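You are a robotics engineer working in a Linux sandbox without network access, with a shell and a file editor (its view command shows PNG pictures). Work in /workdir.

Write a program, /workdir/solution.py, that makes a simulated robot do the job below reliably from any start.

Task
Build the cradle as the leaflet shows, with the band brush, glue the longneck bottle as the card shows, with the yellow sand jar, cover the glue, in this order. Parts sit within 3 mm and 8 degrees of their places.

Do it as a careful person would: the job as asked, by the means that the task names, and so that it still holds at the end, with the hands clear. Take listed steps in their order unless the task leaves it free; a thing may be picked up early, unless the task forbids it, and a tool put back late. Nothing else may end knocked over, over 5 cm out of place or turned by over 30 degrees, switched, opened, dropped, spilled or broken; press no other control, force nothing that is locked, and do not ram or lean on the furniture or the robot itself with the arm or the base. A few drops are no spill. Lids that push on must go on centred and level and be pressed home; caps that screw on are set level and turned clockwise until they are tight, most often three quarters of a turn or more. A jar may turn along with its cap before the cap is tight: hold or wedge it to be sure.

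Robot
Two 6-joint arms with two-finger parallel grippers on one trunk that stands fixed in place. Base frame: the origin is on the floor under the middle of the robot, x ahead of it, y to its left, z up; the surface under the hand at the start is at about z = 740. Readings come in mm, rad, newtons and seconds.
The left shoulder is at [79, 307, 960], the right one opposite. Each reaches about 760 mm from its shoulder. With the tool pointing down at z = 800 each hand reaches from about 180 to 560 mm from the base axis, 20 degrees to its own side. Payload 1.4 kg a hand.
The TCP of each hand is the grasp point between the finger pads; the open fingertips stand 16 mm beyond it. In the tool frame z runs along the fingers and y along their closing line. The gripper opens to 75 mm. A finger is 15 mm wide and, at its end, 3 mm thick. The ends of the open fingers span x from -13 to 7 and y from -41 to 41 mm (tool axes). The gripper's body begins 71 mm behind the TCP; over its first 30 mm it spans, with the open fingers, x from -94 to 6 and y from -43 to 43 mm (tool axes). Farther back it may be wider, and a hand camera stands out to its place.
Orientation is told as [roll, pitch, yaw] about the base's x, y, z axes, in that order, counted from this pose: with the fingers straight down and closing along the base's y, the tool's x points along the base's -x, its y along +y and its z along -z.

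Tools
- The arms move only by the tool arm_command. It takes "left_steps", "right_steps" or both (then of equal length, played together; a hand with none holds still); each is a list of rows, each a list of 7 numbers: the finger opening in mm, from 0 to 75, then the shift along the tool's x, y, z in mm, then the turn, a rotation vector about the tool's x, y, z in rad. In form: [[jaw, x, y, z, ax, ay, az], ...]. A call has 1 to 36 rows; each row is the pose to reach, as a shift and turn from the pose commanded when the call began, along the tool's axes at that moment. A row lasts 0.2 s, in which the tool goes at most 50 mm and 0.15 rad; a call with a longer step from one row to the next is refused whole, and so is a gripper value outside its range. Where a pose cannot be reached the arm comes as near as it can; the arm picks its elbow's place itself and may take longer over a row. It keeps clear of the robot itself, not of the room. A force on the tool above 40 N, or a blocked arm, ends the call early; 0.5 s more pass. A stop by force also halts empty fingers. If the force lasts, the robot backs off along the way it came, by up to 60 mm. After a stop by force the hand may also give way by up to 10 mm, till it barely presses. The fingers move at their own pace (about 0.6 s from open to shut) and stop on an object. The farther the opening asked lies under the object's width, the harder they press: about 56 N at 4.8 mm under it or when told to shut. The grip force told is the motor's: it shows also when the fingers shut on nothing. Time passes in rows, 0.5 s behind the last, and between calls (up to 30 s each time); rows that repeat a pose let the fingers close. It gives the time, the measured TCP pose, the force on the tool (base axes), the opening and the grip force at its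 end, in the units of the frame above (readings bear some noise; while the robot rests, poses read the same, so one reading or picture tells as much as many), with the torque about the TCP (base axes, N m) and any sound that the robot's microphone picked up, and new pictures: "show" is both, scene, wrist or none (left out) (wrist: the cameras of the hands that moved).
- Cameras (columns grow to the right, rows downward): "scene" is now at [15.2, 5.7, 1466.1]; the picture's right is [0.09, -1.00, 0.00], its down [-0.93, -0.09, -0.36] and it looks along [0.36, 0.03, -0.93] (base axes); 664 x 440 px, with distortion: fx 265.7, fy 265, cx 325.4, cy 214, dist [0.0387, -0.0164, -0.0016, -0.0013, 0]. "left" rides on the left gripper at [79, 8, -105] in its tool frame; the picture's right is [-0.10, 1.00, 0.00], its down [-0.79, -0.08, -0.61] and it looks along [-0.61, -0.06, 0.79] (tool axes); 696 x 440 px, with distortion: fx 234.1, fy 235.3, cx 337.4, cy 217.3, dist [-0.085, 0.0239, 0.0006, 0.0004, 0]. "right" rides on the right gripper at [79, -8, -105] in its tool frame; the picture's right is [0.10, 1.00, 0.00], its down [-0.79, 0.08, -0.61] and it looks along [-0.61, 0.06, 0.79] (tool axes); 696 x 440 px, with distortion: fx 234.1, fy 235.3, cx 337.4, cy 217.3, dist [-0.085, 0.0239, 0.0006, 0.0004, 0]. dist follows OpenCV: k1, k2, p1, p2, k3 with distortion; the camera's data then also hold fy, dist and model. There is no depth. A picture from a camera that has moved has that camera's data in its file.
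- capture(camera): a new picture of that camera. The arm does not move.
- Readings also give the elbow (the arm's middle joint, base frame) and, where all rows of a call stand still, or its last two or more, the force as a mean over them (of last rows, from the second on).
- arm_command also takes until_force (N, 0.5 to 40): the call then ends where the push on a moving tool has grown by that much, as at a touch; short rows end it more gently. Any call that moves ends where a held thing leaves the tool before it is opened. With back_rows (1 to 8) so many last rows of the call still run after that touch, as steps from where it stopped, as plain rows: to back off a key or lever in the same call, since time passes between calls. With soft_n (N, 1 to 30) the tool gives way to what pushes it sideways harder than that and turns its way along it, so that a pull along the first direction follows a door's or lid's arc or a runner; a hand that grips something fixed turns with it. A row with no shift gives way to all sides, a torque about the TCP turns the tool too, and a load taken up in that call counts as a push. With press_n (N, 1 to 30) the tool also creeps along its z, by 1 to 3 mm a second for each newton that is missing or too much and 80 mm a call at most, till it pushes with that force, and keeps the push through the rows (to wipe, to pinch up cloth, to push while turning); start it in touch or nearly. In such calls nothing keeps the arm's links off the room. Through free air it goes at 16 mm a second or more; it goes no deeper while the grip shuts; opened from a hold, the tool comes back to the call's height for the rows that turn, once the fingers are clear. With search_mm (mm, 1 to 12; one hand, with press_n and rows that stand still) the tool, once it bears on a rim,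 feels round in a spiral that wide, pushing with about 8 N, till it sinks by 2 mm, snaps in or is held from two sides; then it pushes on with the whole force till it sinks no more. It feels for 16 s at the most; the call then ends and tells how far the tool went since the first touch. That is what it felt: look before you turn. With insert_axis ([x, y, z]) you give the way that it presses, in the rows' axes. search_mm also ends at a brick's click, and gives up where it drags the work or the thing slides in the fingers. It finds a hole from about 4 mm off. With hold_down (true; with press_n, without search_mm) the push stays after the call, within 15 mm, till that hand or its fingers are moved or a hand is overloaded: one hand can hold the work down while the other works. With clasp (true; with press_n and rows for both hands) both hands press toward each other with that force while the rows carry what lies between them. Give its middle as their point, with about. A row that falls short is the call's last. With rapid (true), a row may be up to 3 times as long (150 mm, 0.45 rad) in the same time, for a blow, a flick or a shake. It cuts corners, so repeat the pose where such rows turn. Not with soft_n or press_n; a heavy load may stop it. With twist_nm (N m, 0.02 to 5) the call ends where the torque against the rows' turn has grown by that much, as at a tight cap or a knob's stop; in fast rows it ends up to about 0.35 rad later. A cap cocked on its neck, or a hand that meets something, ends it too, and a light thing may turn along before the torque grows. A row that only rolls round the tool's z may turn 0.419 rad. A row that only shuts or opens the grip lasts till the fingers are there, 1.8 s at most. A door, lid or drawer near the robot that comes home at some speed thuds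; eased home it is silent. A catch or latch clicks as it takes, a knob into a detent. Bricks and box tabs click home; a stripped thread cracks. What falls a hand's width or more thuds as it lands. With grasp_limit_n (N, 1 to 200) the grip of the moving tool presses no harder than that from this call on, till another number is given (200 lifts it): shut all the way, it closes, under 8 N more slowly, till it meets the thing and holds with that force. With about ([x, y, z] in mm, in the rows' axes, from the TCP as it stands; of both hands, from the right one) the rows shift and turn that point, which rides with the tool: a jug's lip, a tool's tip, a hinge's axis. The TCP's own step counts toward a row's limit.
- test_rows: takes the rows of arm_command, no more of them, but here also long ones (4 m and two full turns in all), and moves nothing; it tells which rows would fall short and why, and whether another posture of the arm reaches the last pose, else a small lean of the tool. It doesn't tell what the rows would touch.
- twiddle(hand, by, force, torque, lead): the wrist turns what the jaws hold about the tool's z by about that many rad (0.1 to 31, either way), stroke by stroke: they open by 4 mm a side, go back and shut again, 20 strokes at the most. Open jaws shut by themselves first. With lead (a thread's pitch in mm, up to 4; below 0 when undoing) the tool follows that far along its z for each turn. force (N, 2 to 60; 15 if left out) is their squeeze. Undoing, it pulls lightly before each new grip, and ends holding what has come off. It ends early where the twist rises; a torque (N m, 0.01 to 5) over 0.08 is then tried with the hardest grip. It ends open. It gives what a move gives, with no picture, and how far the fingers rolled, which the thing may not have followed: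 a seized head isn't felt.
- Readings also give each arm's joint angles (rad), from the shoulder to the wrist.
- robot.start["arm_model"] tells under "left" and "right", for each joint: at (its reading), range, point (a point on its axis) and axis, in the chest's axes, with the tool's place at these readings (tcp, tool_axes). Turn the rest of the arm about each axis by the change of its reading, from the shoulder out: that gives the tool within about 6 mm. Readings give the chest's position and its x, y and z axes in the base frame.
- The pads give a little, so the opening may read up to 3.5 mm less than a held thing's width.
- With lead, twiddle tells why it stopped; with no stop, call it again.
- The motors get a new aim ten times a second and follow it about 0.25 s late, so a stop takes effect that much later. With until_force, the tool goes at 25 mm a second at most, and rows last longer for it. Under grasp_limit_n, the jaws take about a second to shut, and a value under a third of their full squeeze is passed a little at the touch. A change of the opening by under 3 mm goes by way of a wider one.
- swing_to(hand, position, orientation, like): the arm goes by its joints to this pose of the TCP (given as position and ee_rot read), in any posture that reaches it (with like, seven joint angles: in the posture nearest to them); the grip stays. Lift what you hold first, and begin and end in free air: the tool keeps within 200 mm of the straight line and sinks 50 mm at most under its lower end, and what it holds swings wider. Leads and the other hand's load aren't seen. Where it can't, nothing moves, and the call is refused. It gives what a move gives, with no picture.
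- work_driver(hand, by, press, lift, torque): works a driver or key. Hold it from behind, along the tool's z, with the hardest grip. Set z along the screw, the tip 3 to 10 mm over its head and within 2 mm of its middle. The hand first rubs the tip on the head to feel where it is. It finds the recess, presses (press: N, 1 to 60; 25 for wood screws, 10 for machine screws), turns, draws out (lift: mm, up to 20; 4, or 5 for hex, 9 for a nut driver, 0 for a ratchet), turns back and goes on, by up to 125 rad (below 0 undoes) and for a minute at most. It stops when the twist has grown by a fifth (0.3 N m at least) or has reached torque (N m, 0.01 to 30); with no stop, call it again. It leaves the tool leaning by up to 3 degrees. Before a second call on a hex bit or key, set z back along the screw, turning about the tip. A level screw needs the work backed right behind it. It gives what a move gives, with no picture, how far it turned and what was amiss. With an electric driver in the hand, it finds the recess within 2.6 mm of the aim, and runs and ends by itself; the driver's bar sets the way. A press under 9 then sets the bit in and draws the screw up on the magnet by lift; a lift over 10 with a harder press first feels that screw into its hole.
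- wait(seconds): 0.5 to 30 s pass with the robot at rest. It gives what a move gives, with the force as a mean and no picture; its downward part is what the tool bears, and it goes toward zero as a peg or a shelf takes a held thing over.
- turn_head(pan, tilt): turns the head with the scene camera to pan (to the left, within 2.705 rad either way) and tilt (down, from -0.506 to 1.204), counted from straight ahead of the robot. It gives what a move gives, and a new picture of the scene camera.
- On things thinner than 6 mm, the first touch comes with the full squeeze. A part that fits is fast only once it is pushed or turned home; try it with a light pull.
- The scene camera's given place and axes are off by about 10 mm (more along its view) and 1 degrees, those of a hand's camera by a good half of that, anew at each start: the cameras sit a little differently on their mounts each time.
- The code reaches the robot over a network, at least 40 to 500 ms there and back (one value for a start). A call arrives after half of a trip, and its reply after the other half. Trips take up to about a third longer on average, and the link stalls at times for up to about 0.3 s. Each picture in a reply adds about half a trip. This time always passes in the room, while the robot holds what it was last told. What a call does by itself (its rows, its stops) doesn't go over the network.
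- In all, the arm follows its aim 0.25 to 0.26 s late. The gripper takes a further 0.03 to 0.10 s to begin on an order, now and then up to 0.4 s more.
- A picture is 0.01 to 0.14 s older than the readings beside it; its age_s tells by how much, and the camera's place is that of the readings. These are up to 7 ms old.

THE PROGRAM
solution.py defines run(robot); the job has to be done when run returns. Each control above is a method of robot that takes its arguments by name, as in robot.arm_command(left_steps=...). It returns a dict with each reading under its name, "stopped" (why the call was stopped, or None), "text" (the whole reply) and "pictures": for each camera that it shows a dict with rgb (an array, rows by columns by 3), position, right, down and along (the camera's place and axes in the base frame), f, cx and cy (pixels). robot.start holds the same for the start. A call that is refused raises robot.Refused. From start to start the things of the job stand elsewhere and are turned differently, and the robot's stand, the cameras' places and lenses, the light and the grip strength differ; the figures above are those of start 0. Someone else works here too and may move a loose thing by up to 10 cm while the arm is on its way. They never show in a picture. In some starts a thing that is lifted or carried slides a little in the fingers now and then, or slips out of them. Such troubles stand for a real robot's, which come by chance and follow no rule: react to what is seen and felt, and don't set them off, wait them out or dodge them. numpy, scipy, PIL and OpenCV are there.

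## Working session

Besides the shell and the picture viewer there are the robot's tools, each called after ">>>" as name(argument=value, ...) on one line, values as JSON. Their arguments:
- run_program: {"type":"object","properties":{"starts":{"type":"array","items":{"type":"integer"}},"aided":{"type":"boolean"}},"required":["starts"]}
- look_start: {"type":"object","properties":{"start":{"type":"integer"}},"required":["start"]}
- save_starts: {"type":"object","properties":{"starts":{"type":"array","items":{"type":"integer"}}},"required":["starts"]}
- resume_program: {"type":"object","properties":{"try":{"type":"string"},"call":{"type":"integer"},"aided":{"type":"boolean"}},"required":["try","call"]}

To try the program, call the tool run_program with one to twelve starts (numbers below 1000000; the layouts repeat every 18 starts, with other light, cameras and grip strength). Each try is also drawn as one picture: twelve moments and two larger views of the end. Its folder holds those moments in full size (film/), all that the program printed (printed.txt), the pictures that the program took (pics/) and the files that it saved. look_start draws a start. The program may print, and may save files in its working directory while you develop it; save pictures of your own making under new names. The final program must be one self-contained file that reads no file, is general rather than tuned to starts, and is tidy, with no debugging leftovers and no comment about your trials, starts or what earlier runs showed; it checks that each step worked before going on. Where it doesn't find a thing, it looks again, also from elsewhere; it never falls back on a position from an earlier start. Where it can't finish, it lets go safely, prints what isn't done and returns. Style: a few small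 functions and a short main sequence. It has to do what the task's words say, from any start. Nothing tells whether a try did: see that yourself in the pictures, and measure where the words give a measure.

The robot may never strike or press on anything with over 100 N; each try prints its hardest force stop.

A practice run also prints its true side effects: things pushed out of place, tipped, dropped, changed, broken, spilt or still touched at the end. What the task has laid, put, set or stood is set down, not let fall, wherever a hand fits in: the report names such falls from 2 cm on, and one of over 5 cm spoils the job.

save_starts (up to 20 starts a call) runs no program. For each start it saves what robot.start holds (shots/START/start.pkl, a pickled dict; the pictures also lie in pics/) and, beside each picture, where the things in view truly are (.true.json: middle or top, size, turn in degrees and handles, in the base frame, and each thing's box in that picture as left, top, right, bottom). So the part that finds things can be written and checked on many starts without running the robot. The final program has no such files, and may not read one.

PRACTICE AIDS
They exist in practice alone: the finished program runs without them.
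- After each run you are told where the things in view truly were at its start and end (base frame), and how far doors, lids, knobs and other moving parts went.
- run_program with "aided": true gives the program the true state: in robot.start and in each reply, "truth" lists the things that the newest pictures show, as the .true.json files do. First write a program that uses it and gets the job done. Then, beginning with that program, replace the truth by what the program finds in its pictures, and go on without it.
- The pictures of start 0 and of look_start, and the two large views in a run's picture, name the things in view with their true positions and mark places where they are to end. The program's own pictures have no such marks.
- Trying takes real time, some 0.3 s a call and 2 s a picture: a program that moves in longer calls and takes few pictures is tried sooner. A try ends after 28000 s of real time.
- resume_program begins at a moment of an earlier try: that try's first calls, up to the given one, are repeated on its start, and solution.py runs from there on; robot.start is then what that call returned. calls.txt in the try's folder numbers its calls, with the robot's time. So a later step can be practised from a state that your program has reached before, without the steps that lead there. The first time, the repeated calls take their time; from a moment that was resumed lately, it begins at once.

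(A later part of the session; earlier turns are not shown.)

```bash
cd /workdir; wc -l src/*.py; cat src/e_plan.py src/f_bench.py
```

```text
   173 src/a_geometry.py
    60 src/b_shapes.py
   307 src/c_vision.py
   237 src/d_arm.py
   152 src/e_plan.py
   113 src/f_bench.py
   274 src/g_handle.py
   218 src/h_find.py
   209 src/i_build.py
   248 src/j_glue.py
   130 src/k_main.py
  2121 total
# ---------------------------------------------------------------- keeping clear

HAND_BALLS = np.array([(x, y, -80, 20) for x in (-76, -44, -12) for y in (-24, 0, 24)]
                      + [(-44, 0, -120, 38), (-44, 0, -166, 42), (82, 0, -112, 22), (40, 0, -125, 16)], float)
FINGER_CUTS = resample(FINGER, FINGER[:, 0], (-55, -40, -26, -12, -5, 1.5, 8, 15.4))
EYE = np.array([79, 0, -105.0])
PARKED = {"left": shift(230, 390, 975) @ DOWN, "right": shift(230, -470, 975) @ DOWN}


def up(height, pose):
    return shift(z=height) @ pose


def balls_at(pose, balls):
    return np.c_[apply(pose, balls[:, :3]), balls[:, 3]]


def hand_balls(opening):
    rings = np.concatenate([finger_rings(FINGER_CUTS, opening, side) for side in (1, -1)])
    points = np.r_[rings[:, 1:].reshape(-1, 3), rings[:, 2:].mean(1)]
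    heels = [(x, side * (opening / 2 + 17), -55, 8) for x in (-90, -68, -46, -24) for side in (1, -1)]
    return np.r_[HAND_BALLS, heels, np.pad(points, ((0, 0), (0, 1)))]


def finger_boxes(opening):
    return np.concatenate([block(back, front, -opening / 2 - outer, opening / 2 + outer, z, z_next).boxes
                           for (z, back, front, _, outer), z_next in zip(FINGER_CUTS, FINGER_CUTS[1:, 0])])


def link_balls(poses):
    elbow, wrist = poses[2:4, :3, 3]
    return np.c_[wrist + np.linspace(0, 1, 5)[:, None] * (elbow - wrist), np.full(5, 48)]


class Space:
    """What an arm has to keep clear of: the things on the table, the fixtures, and the other arm, also along a sweep."""

    def __init__(self, arm, ignore=(), opening=None, sweep=(), elbow_room=10):
        self.arm, other = arm, arm.other
        things = [frame for frame in arm.tool.room.frames if isinstance(frame, Thing) and frame not in (arm.held, *ignore)]
        postures = [other.foot.pose @ chain(angles) for angles in (other.angles, *sweep)]
        bodies = [(thing.solid.boxes, inv(thing.pose)) for thing in things]
        bodies += [(finger_boxes(other.opening), inv(poses[-1])) for poses in postures]
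        boxes = np.concatenate([boxes for boxes, _ in bodies])
        views = np.array([shift(*-box[0]) @ view for boxes, view in bodies for box in boxes])
        self.turns, self.shifts = views[:, :3, :3].transpose(0, 2, 1), views[:, None, :3, 3]
        self.halves, self.round = boxes[:, 1:2], boxes[:, 2:]
        self.others = np.concatenate([*map(link_balls, postures), *(balls_at(poses[-1], HAND_BALLS) for poses in postures)])
        self.balls = hand_balls(arm.opening if opening is None else opening)
        if arm.held and arm.held not in ignore:
            self.balls = np.r_[self.balls, np.pad(apply(arm.held.local, arm.held.solid.points), ((0, 0), (0, 1)))]
        self.margins = np.full((5 + len(self.balls), len(self.others)), elbow_room)
        self.margins[:5] = self.margins[:, :5 * len(postures)] = 60

    def distances(self, points):
        offsets = abs(points @ self.turns + self.shifts)
        offsets = np.where(self.round, norm(offsets * self.round, axis=2, keepdims=True), offsets) - self.halves
        outside = np.sqrt((np.maximum(offsets, 0) ** 2 * (1 - self.round / 2)).sum(2))
        return (outside + np.minimum(offsets.max(2), 0)).min(0)

    def clearance(self, angles):
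        poses = self.arm.foot.pose @ chain(angles)
        balls = np.r_[link_balls(poses), balls_at(poses[-1], self.balls)]
        apart = norm(balls[:, None, :3] - self.others[:, :3], axis=2) - self.others[:, 3] - self.margins
        over_shoulder = norm((poses[4] - poses[0])[:2, 3]) - 95
        from_upper_arm = norm(balls[5:, None, :3] - np.linspace(*poses[1:3, :3, 3], 6), axis=2).min() - 75
        return min(over_shoulder, from_upper_arm, (np.minimum(self.distances(balls[:, :3]), apart.min(1)) - balls[:, 3]).min())

    def strain(self, *poses):
        """How awkward these poses of the tool are; infinite if one is out of reach or blocked."""
        way = [self.arm.solve(pose) for pose in poses]
        if any(angles is None for angles in way):
            return np.inf
        clearance, leeway = min(map(self.clearance, way)), min(map(self.arm.leeway, way))
        return np.inf if clearance < 0 else 12 / (min(clearance, 20) + 1) + 0.3 / min(leeway, 0.7)

    def route(self, goal):
        """A clear way to these joint angles, raised as far as is needed."""
        start = self.arm.angles
        ends = self.clearance(start), self.clearance(goal)
        for attempt in range(240):
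            shares = np.array([0, 1]) + RANDOM.uniform(0, 0.35, 2) * (1, -1)
            rises = np.outer(RANDOM.uniform(0.3, 1, 2), (0, -1, 0, 1, 0, 0)) * min(0.03 * attempt, 0.45)
            vias = start + np.outer(shares, goal - start) + rises + RANDOM.normal(size=(2, 6)) * min(0.004 * attempt, 0.3)
            corners = np.array([start, *vias, goal])
            marks = np.r_[0, (abs(np.diff(corners, axis=0)) * (450, 450, 350, 240, 170, 120)).max(1).cumsum()]
            along = np.linspace(0, marks[-1], int(marks[-1] / 15) + 2)
            care = min(1, 2 - attempt / 120)
            needs = np.minimum(12 + 10 * care, np.minimum(ends[0] + 0.2 * care * along, ends[1] + 0.2 * care * along[::-1])) - 3
            way = resample(corners, marks, along)
            if all(self.arm.leeway(angles) > 0 and not spills(self.arm, self.arm.foot.pose @ chain(angles)[-1])
                   and self.clearance(angles) > need for angles, need in zip(way[1:], needs[1:])):
                return way[1:]
        raise NoWay(f"no clear way for the {self.arm.name} arm")


def spills(arm, pose):
    return bool(arm.held) and arm.held.solid is SAND_JAR and (pose @ arm.held.local)[2, 2] < 0.4


def travel(arm, pose, pace=0.8):
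    goal, arm.haven = arm.solve(pose, 0.01), None
    if goal is None:
        raise NoWay(f"a place is out of the {arm.name} arm's reach")
    if abs(goal - arm.angles).max() > 0.01:
        arm.follow(Space(arm).route(goal), pace)
    arm.haven = pose


def park(*arms):
    for arm in arms:
        if norm(arm.tool.place - PARKED[arm.name][:3, 3]) > 25:
            arm.jaw = 0 if arm.held else 75
            travel(arm, PARKED[arm.name])


def cheapest(options, strain):
    """Of the options, each a cost and a choice, the least sum of cost and strain and its choice."""
    least, best = np.inf, None
    for cost, choice in sorted(options, key=lambda option: option[0]):
        if cost + 1 < least and (total := cost + strain(choice)) < least:
            least, best = total, choice
    return least, best


def easiest(options, strain, what):
    least, best = cheapest(options, strain)
    if best is None:
        raise NoWay(f"found no way to {what}")
    print('  easiest', what, round(least, 2))  # DEBUG
    return best


def face(arm, thing, side=UP, distance=210):
    """Brings the hand's camera to where it sees the thing, as nearly as may be along the line `side`."""
    corners = apply(thing.pose, thing.solid.points)
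    middle, triangles = (corners.min(0) + corners.max(0)) / 2, thing.room.triangles(but=(thing, arm.tool))
    space, options = Space(arm, opening=75, elbow_room=65), []
    aims = [aim @ DOWN @ shift(*-EYE) for aim in (ry(14), ry(28), rz(35) @ ry(14), rz(-35) @ ry(14), rx(22) @ ry(14), rx(-22) @ ry(14))]
    for yaw, rise, far in itertools.product(range(0, 360, 20), (25, 40, 60, 80), (0, 50, 100, 160, 230)):
        sight = shift(*middle) @ rz(yaw) @ ry(rise - 90) @ shift(z=distance + far)
        cost = 6 * (1 - abs(sight[:3, 2] @ side)) + far / 60 + RANDOM.random() / 2
        options += [(cost + (aim is not aims[0]), sight @ aim) for aim in aims]

    def strain(pose):
        cost, eye = space.strain(pose, up(-15, pose)), apply(pose, EYE)
        return cost + (cost < np.inf and 5 * hidden(corners - eye, triangles - eye).mean() + 99 * spills(arm, pose))

    pose = easiest(options, strain, f"see the {thing.name}")
    arm.jaw = 0 if arm.held else 75
    travel(arm, pose)

# ---------------------------------------------------------------- things and their grips

Grip = collections.namedtuple("Grip", "cost pose width opening")
ALONG, ACROSS, ALL_ROUND = (0, 180), (90, -90), range(0, 360, 10)
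ONE_WAY, EITHER_WAY = [np.eye(4)], [np.eye(4), rz(180)]
ROLLED, SPUN = [rx(roll) for roll in ALL_ROUND], [rz(yaw) for yaw in ALL_ROUND]


def grips(place, width, yaws, pitches=range(-40, 41, 10), rolls=(0,), backs=(0,), play=16, cost=0):
    """Grips down the z axis of a place: rolled about a round thing's axis, pitched about the closing line, drawn back."""
    return [Grip(cost + (pitch / 35) ** 2 + (back - backs[0]) / 2, place @ rx(roll) @ rz(yaw) @ ry(pitch) @ shift(z=back) @ DOWN,
                 width, min(75, width + play)) for roll, yaw, pitch, back in itertools.product(rolls, yaws, pitches, backs)]


def edge_grips(place, width, yaws, back):
    """Grips across a plate that lies on either face."""
    return [grip for side in (90, -90) for grip in grips(place @ ry(side), width, yaws, (-10, 0, 10), backs=(back, back + 2))]


def patch(colour, corner, opposite):
    """Points in a box of a thing that show this colour."""
    return colour, np.add(corner, RANDOM.random((20, 3)) * np.subtract(opposite, corner))


FLAT, LOOSE = spread(8, 0.05, 0.02, 5), spread(5, 7, 7, 6)
ON_FOOT_OR_FACE = [np.eye(4), shift(z=4) @ ry(90)]


class Thing(Frame):
    """A thing on the table.

    It lies in one of its `rests`, give or take `slack`, and looks the same in all its `twins` poses.
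    Its `spare` grips only serve to get at a better one.  While it is `lost`, its place is a mere guess.
    """

    def __init__(self, room, name, solid, patches=(), grips=(), spare=(), rests=ONE_WAY, slack=LOOSE,
                 twins=EITHER_WAY, weight=0.2, middle=(0, 0, 0)):
        super().__init__(room, name, solid)
        self.patches, self.grips, self.spare, self.rests, self.slack = patches, grips, spare, rests, slack
        self.twins, self.weight, self.middle, self.lost = twins, weight, middle, False

    def with_load(self):
        """The thing and all that it bears."""
        return [self] + [part for other in self.room.frames if other.parent is self for part in other.with_load()]


class Bench:
    """The robot, all things of the job, and how far the job has got."""

    def __init__(self, robot):
        self.robot, self.room = robot, Room()
        self.arms = self.left, self.right = Arm(robot, self.room, "left", 1), Arm(robot, self.room, "right", -1)
        self.left.other, self.right.other = self.right, self.left
        self.head, self.table_corners, self.site = Camera(self.room, "head"), None, None
        self.add_cradle_parts(functools.partial(Thing, self.room))
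        self.add_other_things(functools.partial(Thing, self.room))
        self.knob_grip, self.jar_home, self.glued, self.sanded, self.tilt = None, None, [], [], 111
        self.pushes = np.array([(-0.9, 0, -1.5), (0.7, 0, -1.5)])

    def hands_for(self, thing):
        return {self.crank: [self.left], self.brush: [self.right], self.sand_jar: [self.right]}.get(thing, self.arms)

    def add_cradle_parts(self, thing):
        steep = range(-30, 31, 15)
        self.bed = thing("bed", BED, [patch("brown", (-145, -68, 0), (145, 68, 0))],
                         grips(shift(-3.5, 0, 8), 30, ACROSS, range(-30, 31, 10), play=8),
                         rests=[shift(z=16)], slack=FLAT, twins=ONE_WAY, weight=4, middle=(-4, 0, -8))
        self.cheeks = [thing("cheek", CHEEK, [patch("wood", (0, -38, 10), (0, 38, 27))], grips(shift(z=31), 9, ACROSS),
                             [grip for y in (32, -32) for grip in edge_grips(shift(0, y, 21), 41.7, ACROSS, 12)],
                             ON_FOOT_OR_FACE) for _ in range(2)]
        self.rollers = [thing("roller", ROLLER, [patch("red", (-38, -5, 0), (38, 5, 0))],
                              grips(shift(), 22, ALONG, steep, ALL_ROUND, (3, 7, 10)), rests=[shift(z=11)],
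                              twins=[way @ roll for way in EITHER_WAY for roll in ROLLED], weight=0.4) for _ in range(2)]
        self.pan = thing("pan", PAN, [patch("grey", (-25, -45, 15), (25, 45, 15))],
                         [grip for way in EITHER_WAY for grip in grips(way @ shift(30.4, 0, 22), 3, ACROSS, backs=(5,))
                          + grips(way @ shift(0, 51.4, 22), 3, ALONG, backs=(5,))], weight=0.4)
        self.guard = thing("guard", GUARD, [patch("white", (0, -33, 20), (0, 33, 88))], grips(shift(z=72), 5, ACROSS),
                           edge_grips(shift(z=30), 74.2, ALONG, 14), ON_FOOT_OR_FACE)
        self.fork = thing("fork", FORK, [patch("wood", (0, -25, 12), (0, 25, 48))], grips(shift(z=42), 9, ACROSS),
                          edge_grips(shift(z=20), 59.6, ALONG, 12), ON_FOOT_OR_FACE)
        self.stop = thing("end stop", STOP, [patch("wood", (0, -19, 12), (0, 19, 46))], grips(shift(z=70), 10, ACROSS),
                          edge_grips(shift(z=30), 47.4, ALONG, 12), ON_FOOT_OR_FACE)
        self.bottle = thing("bottle", BOTTLE, [patch("green", (10, -12, 0), (150, 12, 0))],
                            grips(shift(90), 60, ALONG, steep, ALL_ROUND), rests=[shift(z=30)],
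                            twins=ROLLED, weight=2, middle=(95, 0, 0))
        by_collar = [grip for x, yaw, pitch, backs in ((24.5, 0, -15, (6, 9)), (27.4, 0, -30, (6, 9)),
                                                       (29.5, 180, -22, (8, 10.5)), (28, 180, -30, (8, 10.5)))
                     for grip in grips(shift(x), 23.6, [yaw], [pitch], ALL_ROUND, backs)]
        otherwise = (grips(shift(63, 27.2), 13.6, [0], (0, 15, 30), ALL_ROUND, (0, 10))
                     + grips(shift(66, 27.2), 13.6, [180], (-15, -30, -45), ALL_ROUND, (11,), cost=4)
                     + [grip for roll in ROLLED for grip in grips(shift(24.2) @ roll, 48.3, ACROSS, [0], backs=(8,), cost=15)]
                     + grips(shift(26), 23.6, ALONG, (-45, -30, -15, 30, 45), ALL_ROUND, (8,), cost=15))
        self.crank = thing("crank", CRANK, [patch("red", (53, 25, 0), (70, 29, 0)), patch("wood", (43, 0, 0), (46, 30, 0)),
                                            patch("brown", (17, -6, 0), (38, 6, 0))],
                           by_collar, otherwise,
                           [shift(z=14) @ rx(roll) for roll in (-5, 185, 45, 135)] + [shift(z=7) @ ry(-40) @ rx(-90)],
                           np.array([5, 5, 6, 0.3, 0.2, 0.1]), ONE_WAY)

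    def add_other_things(self, thing):
        self.brush = thing("brush", BRUSH, [patch("teal", (-48, 0, 0), (70, 0, 0))],
                           grips(shift(-6), 7.6, [0], [25], ALL_ROUND, (3, 14.5)), rests=[shift(z=4)], twins=ROLLED)
        self.glue_jar = thing("glue jar", GLUE_JAR, [patch("white", (-20, -20, 70), (20, 20, 80))], slack=FLAT, twins=SPUN)
        self.sand_jar = thing("sand jar", SAND_JAR, [patch("yellow", (-15, -15, 0), (15, 15, 10))],
                              grips(shift(z=57), 45.6, ALL_ROUND, (42, 50)), grips(shift(z=60), 45.6, ALL_ROUND, (0, -25, -50)),
                              slack=FLAT, twins=SPUN, weight=1.3, middle=(0, 0, 30))
        self.parts_tray = thing("parts tray", tray(149.5), [patch("dark", (-120, -140, 6), (120, 40, 6))], slack=FLAT, twins=ONE_WAY)
        self.bottle_tray = thing("bottle tray", tray(80), [patch("dark", (-120, -72, 6), (120, -10, 6))], slack=FLAT, twins=ONE_WAY)
        self.leaflet = thing("leaflet", sign(210, 260, 30), [patch("white", (0.58 * z, -200, z), (0.58 * z, 200, z)) for z in (12, 250)])
        self.card = thing("card", sign(120, 208, 30), [patch("green", (0.58 * z, 30, z), (0.58 * z, 100, z)) for z in (32, 120)])
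        self.fixtures = thing("fixtures", (block(-200, 155, -430, 430, 0, 897)
                                           + block(-200, 45, -100, 100, 0, 1600).see_through()).unmarked())
        self.table = thing("table", block(0, 2000, -2000, 2000, 0, TABLE).unmarked())
        self.fixtures.local = self.table.local = np.eye(4)
```

```bash
cd /workdir; cat src/g_handle.py src/h_find.py
```

```text
# ---------------------------------------------------------------- handling things

BACK = shift(z=-45)
SLIDE = np.array([2.5, 0.3, 5, 1 * DEG, 3 * DEG, 1 * DEG])


def lose(thing, why="is not where it should be"):
    """Notes that the thing has to be looked for, and returns the trouble to raise."""
    thing.lost = True
    return Trouble(f"the {thing.name} {why}")


def slant(pose):
    """The cost of a pose of the tool whose closing line is not level."""
    return 6 * pose[2, 1] ** 2 + 9 * (pose[2, 2] > -0.2)


def near_things(arm, thing):
    """The thing and those that rest on the same support within sight."""
    support = thing.parent if isinstance(thing.parent, Thing) else thing
    return [thing] + [other for other in thing.room.frames if other is not thing and support in (other, other.parent)
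                      and norm(other.place - arm.tool.place) < 260]


def refit(thing, pictures, doubt, about=None):
    """Fits a thing that has most likely stayed where it was, but may have moved by about `doubt`; tells if it was seen.

    From one side the crank looks alike at several rolls, so these are tried too.
    """
    room, most = thing.room, 0
    start = best = room.state()
    rolls = [(0.1, 1, 1, roll) for roll in range(40, 360, 40) if thing.solid is CRANK]
    for handicap, moved, order, roll in [(0, 0.1, 1, 0), (0.06, 1, 1, 0), (0.06, 1, -1, 0), *rolls]:
        room.restore(start)
        thing.local = thing.local @ rx(roll)
        thing.doubt(doubt * moved, about)
        thing.doubt((0, 0, 0, 0.3 * bool(roll), 0, 0))
        shares = [picture.fit(*thing.with_load()) for picture in pictures[::order]]
        share = (max(shares) + np.mean(shares)) / 2 - handicap
        if share > max(most, 0.65 * bool(roll)):
            most, best = share, room.state()
            if roll: print('   ALIAS', roll, share)  # DEBUG
        if most > 0.75 - handicap:
            break
    room.restore(best)
    return most > 0


def any_way(_):
    return 0


def placing(arm, thing, seats, lift):
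    """A function that tells for a grip the strain at the handiest of these seats."""
    space = functools.cache(lambda width: Space(arm, [thing], width + 10, arm.other.sweep))

    def strain(grip):
        options = [(slant(pose), pose) for pose in seats @ grip.pose if slant(pose) < 3]
        return cheapest(options, lambda pose: space(grip.width).strain(up(7, pose), up(lift, pose), up(7, pose) @ BACK))[0]
    return strain


def gripping(arm, thing, grips, onward, lift):
    """The options of these grips and their strain, with the strain of what follows."""
    coming = functools.cache(lambda opening: Space(arm, [thing] * (thing.solid is BED), opening))
    holding = functools.cache(lambda width: Space(arm, [thing], width))
    pose, lying = thing.pose, thing is not arm.other.held

    def strain(grip):
        tool = pose @ grip.pose
        cost = coming(grip.opening).strain(tool, tool @ shift(z=-50), up(lift, tool))
        return cost + onward(grip) if cost < np.inf and holding(grip.width).strain(tool) < np.inf else np.inf
    return [(grip.cost + cost, grip) for grip in grips if (cost := lying * slant(pose @ grip.pose)) < 3], strain


def approach(arm, thing, grips, onward, lift):
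    """Brings the open hand near the thing and looks where it is now; returns the handiest grip."""
    expected, grip = thing.pose, easiest(*gripping(arm, thing, grips, onward, lift), f"grip the {thing.name}")
    views = [(-rise / 5 - jaw / 3, (jaw, up(rise, expected @ grip.pose @ shift(z=-50)))) for rise in (0, 20, 40) for jaw in (75, grip.opening)]
    arm.jaw, pose = easiest(views, lambda view: Space(arm, opening=view[0]).strain(view[1]), f"come near the {thing.name}")
    travel(arm, pose)
    picture = arm.look()
    picture.fit(*near_things(arm, thing))
    if not refit(thing, [picture], spread(4, 2, 2, 4)):
        raise lose(thing)
    better = cheapest(*gripping(arm, thing, grips, onward, lift))[1]
    if better is None and misfit(thing, thing.pose, expected) > 5:
        raise NoWay(f"the {thing.name} is not to be gripped where it is")
    print('   keeps first grip' * (better is None), end='')  # DEBUG
    return better or grip


def grasp(arm, thing, grips, onward=any_way, lift=0):
    """Shuts the fingers on a thing, looking at it on the way."""
    grip = approach(arm, thing, grips, onward, lift)
    print('   grip', arm.name, thing.name, grip.width, grip.pose[:3, 3], grip.pose[:3, 2], grip.pose[:3, 0])  # DEBUG
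    arm.jaw = grip.opening
    travel(arm, thing.pose @ grip.pose @ BACK)
    picture = arm.look()
    if not picture.fit(thing) and picture.in_view(thing) > 0.3:
        raise lose(thing)
    arm.slide(thing.pose @ grip.pose @ shift(z=-35), thing.pose @ grip.pose, pace=0.15)
    arm.look().fit(thing)
    arm.trim(thing.pose @ grip.pose, loose=arm.tool.pose[:3, 2], within=0.9)
    arm.grip(0, grasp_limit_n=50)
    if arm.opening < 1 or abs(arm.opening - grip.width + 1) > 4:
        raise lose(thing)


def take(arm, thing, lift=0):
    thing.attach(arm.tool)
    thing.doubt(spread(1, 1, 1, 1.5), arm.tool)
    arm.held = thing
    if lift:
        arm.slide(up(lift, arm.tool.pose))


def let_go(arm, back=45):
    """Stops pushing, opens the fingers and draws them back."""
    arm.held = None
    arm.follow([arm.angles])
    arm.jaw = min(75, arm.opening + 13)
    arm.send(arm.steps([arm.angles] * 4))
    arm.slide(arm.tool.pose @ shift(z=-back), pace=0.3, margin=-0.08)
    arm.haven = None


def release(arm, support):
    arm.held.attach(support)
    arm.held.doubt(spread(1.5, 3, 2, 1.5))
    let_go(arm)


def hand_over(giver, onward):
    """Passes the held thing to the other hand in the air, if there is a way; tells if it did."""
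    thing, taker, readings, space = giver.held, giver.other, giver.joints.readings, Space(giver)
    costs = {id(grip): onward(grip) for grip in thing.grips}
    useful = [grip._replace(cost=grip.cost + costs[id(grip)]) for grip in thing.grips if costs[id(grip)] < np.inf]

    def strain(pose):
        cost = space.strain(pose, pose @ shift(z=-60))
        if cost < np.inf:
            giver.joints.readings = giver.solve(pose) - giver.joints.local
            cost += cheapest(*gripping(taker, thing, useful, any_way, 0))[0]
            giver.joints.readings = readings
        return cost

    offers = [(0, shift(410, 0, 980) @ rz(-giver.side * way) @ ry(-lean) @ rz(spin) @ DOWN)
              for way in (50, 90) for lean in (50, 80) for spin in range(-135, 136, 45)]
    offer = cheapest(offers, strain)[1]
    if offer is None:
        return False
    travel(giver, offer)
    thing.doubt(SLIDE / 2, giver.tool)
    grasp(taker, thing, useful)
    take(taker, thing)
    let_go(giver, 55)
    park(giver)
    return True


def pick_up(thing, plans, lift):
    """Lifts the thing by the handiest plan: an arm, its grips, and the strain of what follows.  Returns that plan."""
    plan = cheapest(plans, lambda plan: cheapest(*gripping(plan[0], thing, *plan[1:], lift))[0])[1]
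    if plan is None:
        raise lose(thing, "lies where no hand can pick it up")
    grasp(plan[0], thing, *plan[1:], lift)
    take(plan[0], thing, 4 if thing.solid is BED else lift)
    return plan


def fetch(bench, thing, seats, lift=35):
    """Gets the thing into a hand, held so that it can go to one of the seats; returns that arm.

    If it cannot be picked up like that, it is handed over, or else laid where it is easier to grip.
    """
    arm = next((arm for arm in bench.arms if arm.held is thing), None)
    if arm in bench.hands_for(thing):
        return arm
    onward = {arm: placing(arm, thing, np.array(seats), lift) for arm in bench.hands_for(thing)}
    if arm is None:
        plans = [(0, (arm, thing.grips, onward[arm])) for arm in onward]
        plans += [(15 if arm.other in onward else 30, (arm, thing.spare, any_way)) for arm in bench.arms]
        arm, grips, _ = pick_up(thing, plans, lift)
        if grips is thing.grips:
            return arm
    if arm.other in onward and hand_over(arm, onward[arm.other]):
        return arm.other
    put_aside(bench, arm)
    raise lose(thing, "had to be laid down for a better grip")


def measure(arm, support):
    """Finds where the held thing is against its support, from both hands' cameras."""
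    pictures = [arm.look(), arm.other.look()]
    if not refit(support, pictures, spread(3, 0.1, 0.1, 1)):
        raise lose(support)
    if not refit(arm.held, pictures, SLIDE, arm.tool):
        raise Trouble(f"the {arm.held.name} is not seen in the hand")
    return pictures[0]


def bring(arm, support, seats, hover):
    """Carries the held thing near the handiest of its seats, with the other hand watching; returns that seat."""
    thing, grip = arm.held, inv(arm.held.local)
    space, base = Space(arm, [thing], arm.opening + 10, arm.other.sweep), support.pose
    seat = easiest([(slant(base @ seat @ grip), seat) for seat in seats],
                   lambda seat: space.strain(base @ hover @ seat @ grip, up(7, base @ seat @ grip)), f"bring the {thing.name}")
    travel(arm, base @ hover @ seat @ grip)
    with contextlib.suppress(NoWay):
        face(arm.other, thing, arm.tool.pose[:3, 1])
    return seat


def put_down(arm, support, seats):
    """Sets the held thing down in the handiest of these seats."""
    thing = arm.held

    def at(seat, height):
        return up(height, support.pose @ seat @ inv(thing.local))

    space = Space(arm, [thing], arm.opening + 13)
    seat = easiest([(slant(at(seat, 0)) + seat[2, 3] / 2, seat) for seat in seats],
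                   lambda seat: space.strain(at(seat, 3), at(seat, 40), at(seat, 3) @ BACK), f"put the {thing.name} down")
    travel(arm, at(seat, 40))
    picture = arm.look()
    picture.fit(support)
    refit(thing, [picture], SLIDE, arm.tool)
    arm.slide(at(seat, 10))
    arm.trim(at(seat, 10))
    arm.slide(at(seat, -1), pace=0.06)
    release(arm, support)


def room_at(bench, space, thing, pose):
    """How far a thing in this pose is from the table's edges and from what else is in the space."""
    points, reach = apply(pose, thing.solid.points), norm(thing.solid.points, axis=1).max()
    return min(space.distances(points).min(), ((pose[:2, 3] - bench.table_corners) * [[1], [-1]]).min() - 0.6 * reach - 10)


def put_aside(bench, arm):
    """Sets the held thing down on a free spot of the table, away from the cradle's site, where it is easy to grip."""
    thing, space, hold = arm.held, Space(arm, [bench.table]), Grip(0, inv(arm.held.local), arm.opening + 3, 0)

    def cost(pose):
        from_site = min(norm(apply(inv(site) @ pose, thing.solid.points)[:, :2], axis=1).min() for site in (bench.site, bench.bed.pose))
        room = min(room_at(bench, space, thing, pose), 2 * from_site - 300, 70)
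        return norm((pose - thing.pose)[:2, 3]) / 40 + (70 - room) ** 2 / 400 + 99 * (room < 5)

    def seats(pose):
        return np.array([up(TABLE + gap - apply(pose @ twin, thing.solid.edges[:, 0])[:, 2].min(), pose @ twin)
                         for twin in (ROLLED if thing is bench.crank else thing.twins) for gap in (0, 5)])

    def later(hand, pose):
        extra, grips = (0, thing.grips) if hand in bench.hands_for(thing) else (10, thing.spare)
        return cheapest([(extra + grip.cost, grip) for grip in grips], placing(hand, thing, up(-7, pose[None]), 60))[0]

    def strain(pose):
        now = placing(arm, thing, up(-4, seats(pose)), 44)(hold)
        return now + (now < np.inf and min(30, *[later(hand, pose) for hand in bench.arms]))

    poses = [shift(x, y * arm.side, TABLE) @ rz(yaw) @ rest for x in range(230, 501, 30) for y in range(-60, 481, 30)
             for yaw in range(0, 360, 360 if thing.twins is SPUN else 90) for rest in thing.rests[:2]]
    pose = easiest([option for option in zip(map(cost, poses), poses) if option[0] < 99], strain, f"put the {thing.name} aside")
    print('   aside', thing.name, thing.place, pose[:3, 3], heading(pose[:, 0]), time.process_time())  # DEBUG
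    put_down(arm, bench.table, seats(pose))
    thing.lost = True


def move_aside(bench, thing):
    plans = [(20 * (arm not in bench.hands_for(thing)), (arm, [*thing.grips, *thing.spare], any_way)) for arm in bench.arms]
    put_aside(bench, pick_up(thing, plans, 50)[0])
    find(bench, thing)
    park(*bench.arms)

# ---------------------------------------------------------------- finding things

SURE = 0.35
BRUSH_REST = shift(-42.4, -45, 25.3)


def look_round(bench, pan):
    data = bench.robot.turn_head(pan=pan, tilt=1.05)["pictures"]["scene"]
    pose = shift(*data["position"])
    pose[:3, :3] = Rotation.from_matrix(np.c_[data["right"], data["down"], data["along"]]).as_matrix()
    bench.head.assume(None, pose, spread(10, 15, 1, 1))
    return Picture(bench.head, data)


def see_table(bench, picture):
    """Finds the edges of the blue table top, and takes all beyond its left edge for a wall."""
    mask = cv2.morphologyEx(np.uint8(picture.mask("blue")), cv2.MORPH_OPEN, np.ones((5, 5)))
    if mask.sum() < 2000:
        raise Trouble("the table is not seen")
    eye = picture.camera.place
    places = eye + picture.rays(np.argwhere(mask)[:, ::-1]) * (TABLE - eye[2])
    bench.table_corners = np.percentile(places[:, :2], (0.5, 99.5), axis=0)
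    bench.fixtures.solid += block(-200, 2000, bench.table_corners[1, 1], 2000, 0, 2000).unmarked()


def from_above(thing, rest):
    """Short pieces of the edges that a resting thing and its load show from above, and their patches."""
    parts = [(part, rest @ inv(thing.pose) @ part.pose) for part in thing.with_load()]
    edges = []
    for part, pose in parts:
        facing = part.solid.edges[:, 2:] @ pose[2, :3]
        edges += list(apply(pose, part.solid.edges[(facing.max(1) > 0.01) & ((facing.min(1) <= 0.01) | part.solid.sharp), :2]))
    starts, ends = np.array(edges).transpose(1, 0, 2)
    lengths = norm(ends - starts, axis=1)
    marks = np.linspace(0, lengths.sum(), 70, endpoint=False)
    which = np.searchsorted(lengths.cumsum(), marks)
    along = unit(ends - starts)[which]
    points = ends[which] - along * (lengths.cumsum()[which] - marks)[:, None]
    return points, points + along, [(colour, apply(pose, spots)) for part, pose in parts for colour, spots in part.patches]


def placed(places, points):
    """The points for each place on the table, given as x, y and yaw."""
    (x, y, z), (ahead, left, yaw) = np.atleast_3d(np.float32(points).T), np.array(places.T, np.float32, order="C")
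    cos, sin = np.cos(yaw), np.sin(yaw)
    return np.array(np.broadcast_arrays(ahead + cos * x - sin * y, left + sin * x + cos * y, TABLE + z)).T


def settle(picture, rays, starts, ends, patches):
    """Throws many copies of a shape onto these lines of sight and lets the best of them climb; returns scores and places."""
    def rate(places, blur):
        if len(places) > 800:
            return np.concatenate([rate(half, blur) for half in np.array_split(places, 2)])
        pixels = picture.pixels(placed(places, starts))
        normals = (picture.pixels(placed(places, ends)) - pixels)[..., ::-1] * np.float32([1, -1])
        colours = np.mean([picture.colour_share(colour, placed(places, spots)) for colour, spots in patches], 0)
        return picture.edge_score(pixels, normals, blur) * (0.15 + colours ** 2)

    eye, places = picture.camera.place, np.c_[np.zeros((12000, 2)), RANDOM.uniform(0, 2 * np.pi, 12000)]
    spots = placed(places, RANDOM.choice(patches[0][1], (len(places), 1)))[:, 0]
    places[:, :2] = (eye + RANDOM.choice(rays, len(places)) * (spots[:, 2:] - eye[2]) - spots)[:, :2]
    step = (eye[2] - TABLE) / picture.focus[0] / np.array([1, 1, norm(starts[:, :2], axis=1).mean()])
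    scores = rate(places, 8) + rate(places, 4)
    for blur, keep in ((8, 900), (4, 600), (4, 400), (4, 300), (2, 200), (2, 150), (1, 100), (1, 100)):
        places = places[np.argsort(-scores)[:keep], None] + RANDOM.normal(size=(keep, 10, 3)) * step * np.linspace(0, blur, 10)[:, None]
        scores = rate(places.reshape(-1, 3), blur).reshape(keep, -1)
        places, scores = places[range(keep), scores.argmax(1)], scores.max(1)
    return zip(scores, places)


def likely_poses(bench, picture, thing, corners, apart, height=0):
    """Where a thing may lie between these corners, best first, and this far apart."""
    eye, (colour, spots) = picture.camera.place, thing.patches[0]
    known = bench.room.triangles(but=(bench.bed, bench.parts_tray, bench.bottle_tray, *thing.with_load())) - eye

    def open_rays(pixels):
        """The lines of sight that reach the table between the corners and meet no known thing."""
        rays = picture.rays(pixels) if len(pixels) else np.zeros((0, 3))
        sights = rays * (TABLE + 1 - eye[2])
        places = (eye + sights)[:, :2]
        return rays[((places > corners[0]) & (places < corners[1])).all(1) & ~hidden(sights, known)]

    rays = open_rays(RANDOM.permutation(np.argwhere(picture.mask(colour)))[:12000, ::-1])
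    tries = [(score, shift(x, y, TABLE) @ turn(2, yaw) @ rest) for rest in up(height, thing.rests) if len(rays)
             for score, (x, y, yaw) in settle(picture, rays, *from_above(thing, rest))]
    poses = []
    for score, pose in sorted(tries, key=lambda entry: -entry[0]):
        if (score > 0.15 and len(poses) < 5 and all(misfit(thing, pose, other) > apart for other in poses)
                and len(open_rays(picture.pixels(apply(pose, spots)))) > 0.4 * len(spots)):
            poses.append(pose)
            SCORES.append(round(score, 2))  # DEBUG
    return poses


def misfit(thing, pose, other):
    """How far apart two poses of a thing are, unless it looks the same in them."""
    points = thing.solid.points[::len(thing.solid.points) // 20 + 1]
    return norm((pose @ thing.twins - other) @ np.c_[points, np.ones(len(points))].T, axis=1).mean(1).min()
SCORES = []  # DEBUG


def agreement(picture, thing):
    """Fits a thing and its load to the picture, and tells how well edges and colours then agree (0 to 1)."""
    parts = thing.with_load()
    share = picture.fit(*parts) and picture.weakest_half
    colours = [picture.colour_share(colour, apply(part.pose, spots)) for part in parts for colour, spots in part.patches]
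    in_view = picture.in_view(thing)
    print('   agreement', thing.name, round(share, 2), np.round(colours, 1), round(in_view, 2), thing.place.round())  # DEBUG
    return share * (0.3 + 0.7 * np.mean(colours)) * min(1, in_view / (0.5 if parts[1:] else 0.8)) ** 2


def bring_to_rest(bench, picture, thing):
    """Moves a thing along its line of sight, which one picture leaves in doubt, until it touches what is under it."""
    space, points = Space(bench.left, [thing]), apply(thing.pose, thing.solid.points)
    steps = np.outer(np.arange(-14, 15), unit(thing.place - picture.camera.place))
    thing.local = shift(*min(steps, key=lambda step: abs(space.distances(points + step).min()) + norm(step) / 3)) @ thing.local
    thing.doubt(spread(2, 2, 2, 1))


def spot(bench, picture, thing):
    """Finds a thing in a close picture, where it is thought to be or near there; tells if it did."""
    thing.attach(None)
    start = best = bench.room.state()
    most, guess, near = SURE, thing.pose, thing.place[:2] + [[-150], [150]]
    for height in [0] if thing.slack is FLAT else [2, 18, 40]:
        for pose in [guess] * (height < 9) + likely_poses(bench, picture, thing, near, 10, height):
            thing.assume(None, pose, thing.slack)
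            score = agreement(picture, thing) - height / 500
            if score > most:
                most, best = score, bench.room.state()
            bench.room.restore(start)
        if most > 0.6:
            break
    bench.room.restore(best)
    if most > SURE and thing.slack is not FLAT:
        bring_to_rest(bench, picture, thing)
    print('   spot', thing.name, round(most, 2), thing.place.round(), truth_error(thing))  # DEBUG
    return most > SURE


def look_closely(bench, thing):
    arm = min(bench.arms, key=lambda arm: norm(thing.place - arm.foot.place) + 300 * bool(arm.held))
    park(arm.other)
    face(arm, thing, distance=260)
    return spot(bench, arm.look(), thing)


def overviews(bench):
    """Pictures of the whole table: from the head, then from the hands."""
    for pan in (0, 0.6, -0.6):
        park(*bench.arms)
        yield look_round(bench, pan)
    for (x, y, lean), arm in itertools.product(((250, 400, 0), (290, 130, 0), (430, 300, 15)), bench.arms):
        park(arm.other)
        travel(arm, shift(x, y * arm.side, 975) @ ry(-lean) @ DOWN)
        yield arm.look()


def find(bench, thing):
    """Looks for a lost thing where it was and then all over the table, until a close look shows it."""
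    guesses = (pose for picture in overviews(bench) for pose in likely_poses(bench, picture, thing, bench.table_corners, 60)[:2])
    searched = [NOWHERE[:3, 3]]
    for pose in itertools.chain([thing.pose], guesses):
        if norm(pose[:3, 3] - searched, axis=1).min() > 40:
            searched.append(pose[:3, 3])
            thing.assume(None, pose, thing.slack)
            with contextlib.suppress(NoWay):
                if look_closely(bench, thing):
                    thing.lost = False
                    return
    raise Trouble(f"the {thing.name} is not to be found")


def pack_trays(bench):
    """Expects each part in the rests that its tray has for it."""
    for part, rest in zip((*bench.cheeks, bench.stop, bench.fork, bench.guard, *bench.rollers),
                          (shift(-95, 75, 6), shift(-40, 75, 6), shift(15, 75, 6), shift(75, 75, 6),
                           shift(-62, -2, 6) @ rz(90), shift(-62, -105, 22), shift(-62, -50, 22))):
        part.assume(bench.parts_tray, rest, spread(0.5, 0.2, 0.5, 0.5))
    bench.bottle.assume(bench.bottle_tray, shift(-116, 28, 39), spread(0.7, 0.3, 0.3, 0.3))
    bench.brush.assume(bench.bottle_tray, BRUSH_REST, spread(0.7, 0.3, 0.7, 0.3))


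def survey(bench):
    """Finds all things roughly from the head, and then each of them closely."""
    park(*bench.arms)
    for arm in bench.arms:
        arm.look().fit(arm.tool)
    picture = look_round(bench, 0)
    see_table(bench, picture)
    pack_trays(bench)
    things = bench.bed, bench.parts_tray, bench.bottle_tray, bench.glue_jar, bench.sand_jar, bench.crank, bench.pan
    for thing in (bench.leaflet, bench.card, *things):
        thing.assume(None, [*likely_poses(bench, picture, thing, bench.table_corners, 30), NOWHERE][0], 2 * FLAT)
        if thing not in things and agreement(picture, thing) < SURE:
            thing.local = NOWHERE
    find(bench, bench.bed)
    for arm in bench.arms:
        park(arm.other)
        face(arm, bench.bed, unit(np.array([-1, arm.side, 1.5])), 260)
        arm.look().fit(bench.bed)
    for thing in things[1:]:
        find(bench, thing)


def glance(bench):
    """Unless a hand is busy, checks from the head that the tall things still stand where they were."""
    if bench.left.held or bench.right.held:
        return
    park(*bench.arms)
    picture = look_round(bench, 0)
    picture.fit(*bench.bed.with_load(), bench.parts_tray, bench.bottle_tray)
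    for thing in (bench.leaflet, bench.card):
        refit(thing, [picture], 3 * FLAT)
    for jar in (bench.glue_jar, bench.sand_jar):
        if not jar.parent and picture.colour_share(jar.patches[0][0], apply(jar.pose, jar.patches[0][1])) < 0.3:
            find(bench, jar)
```

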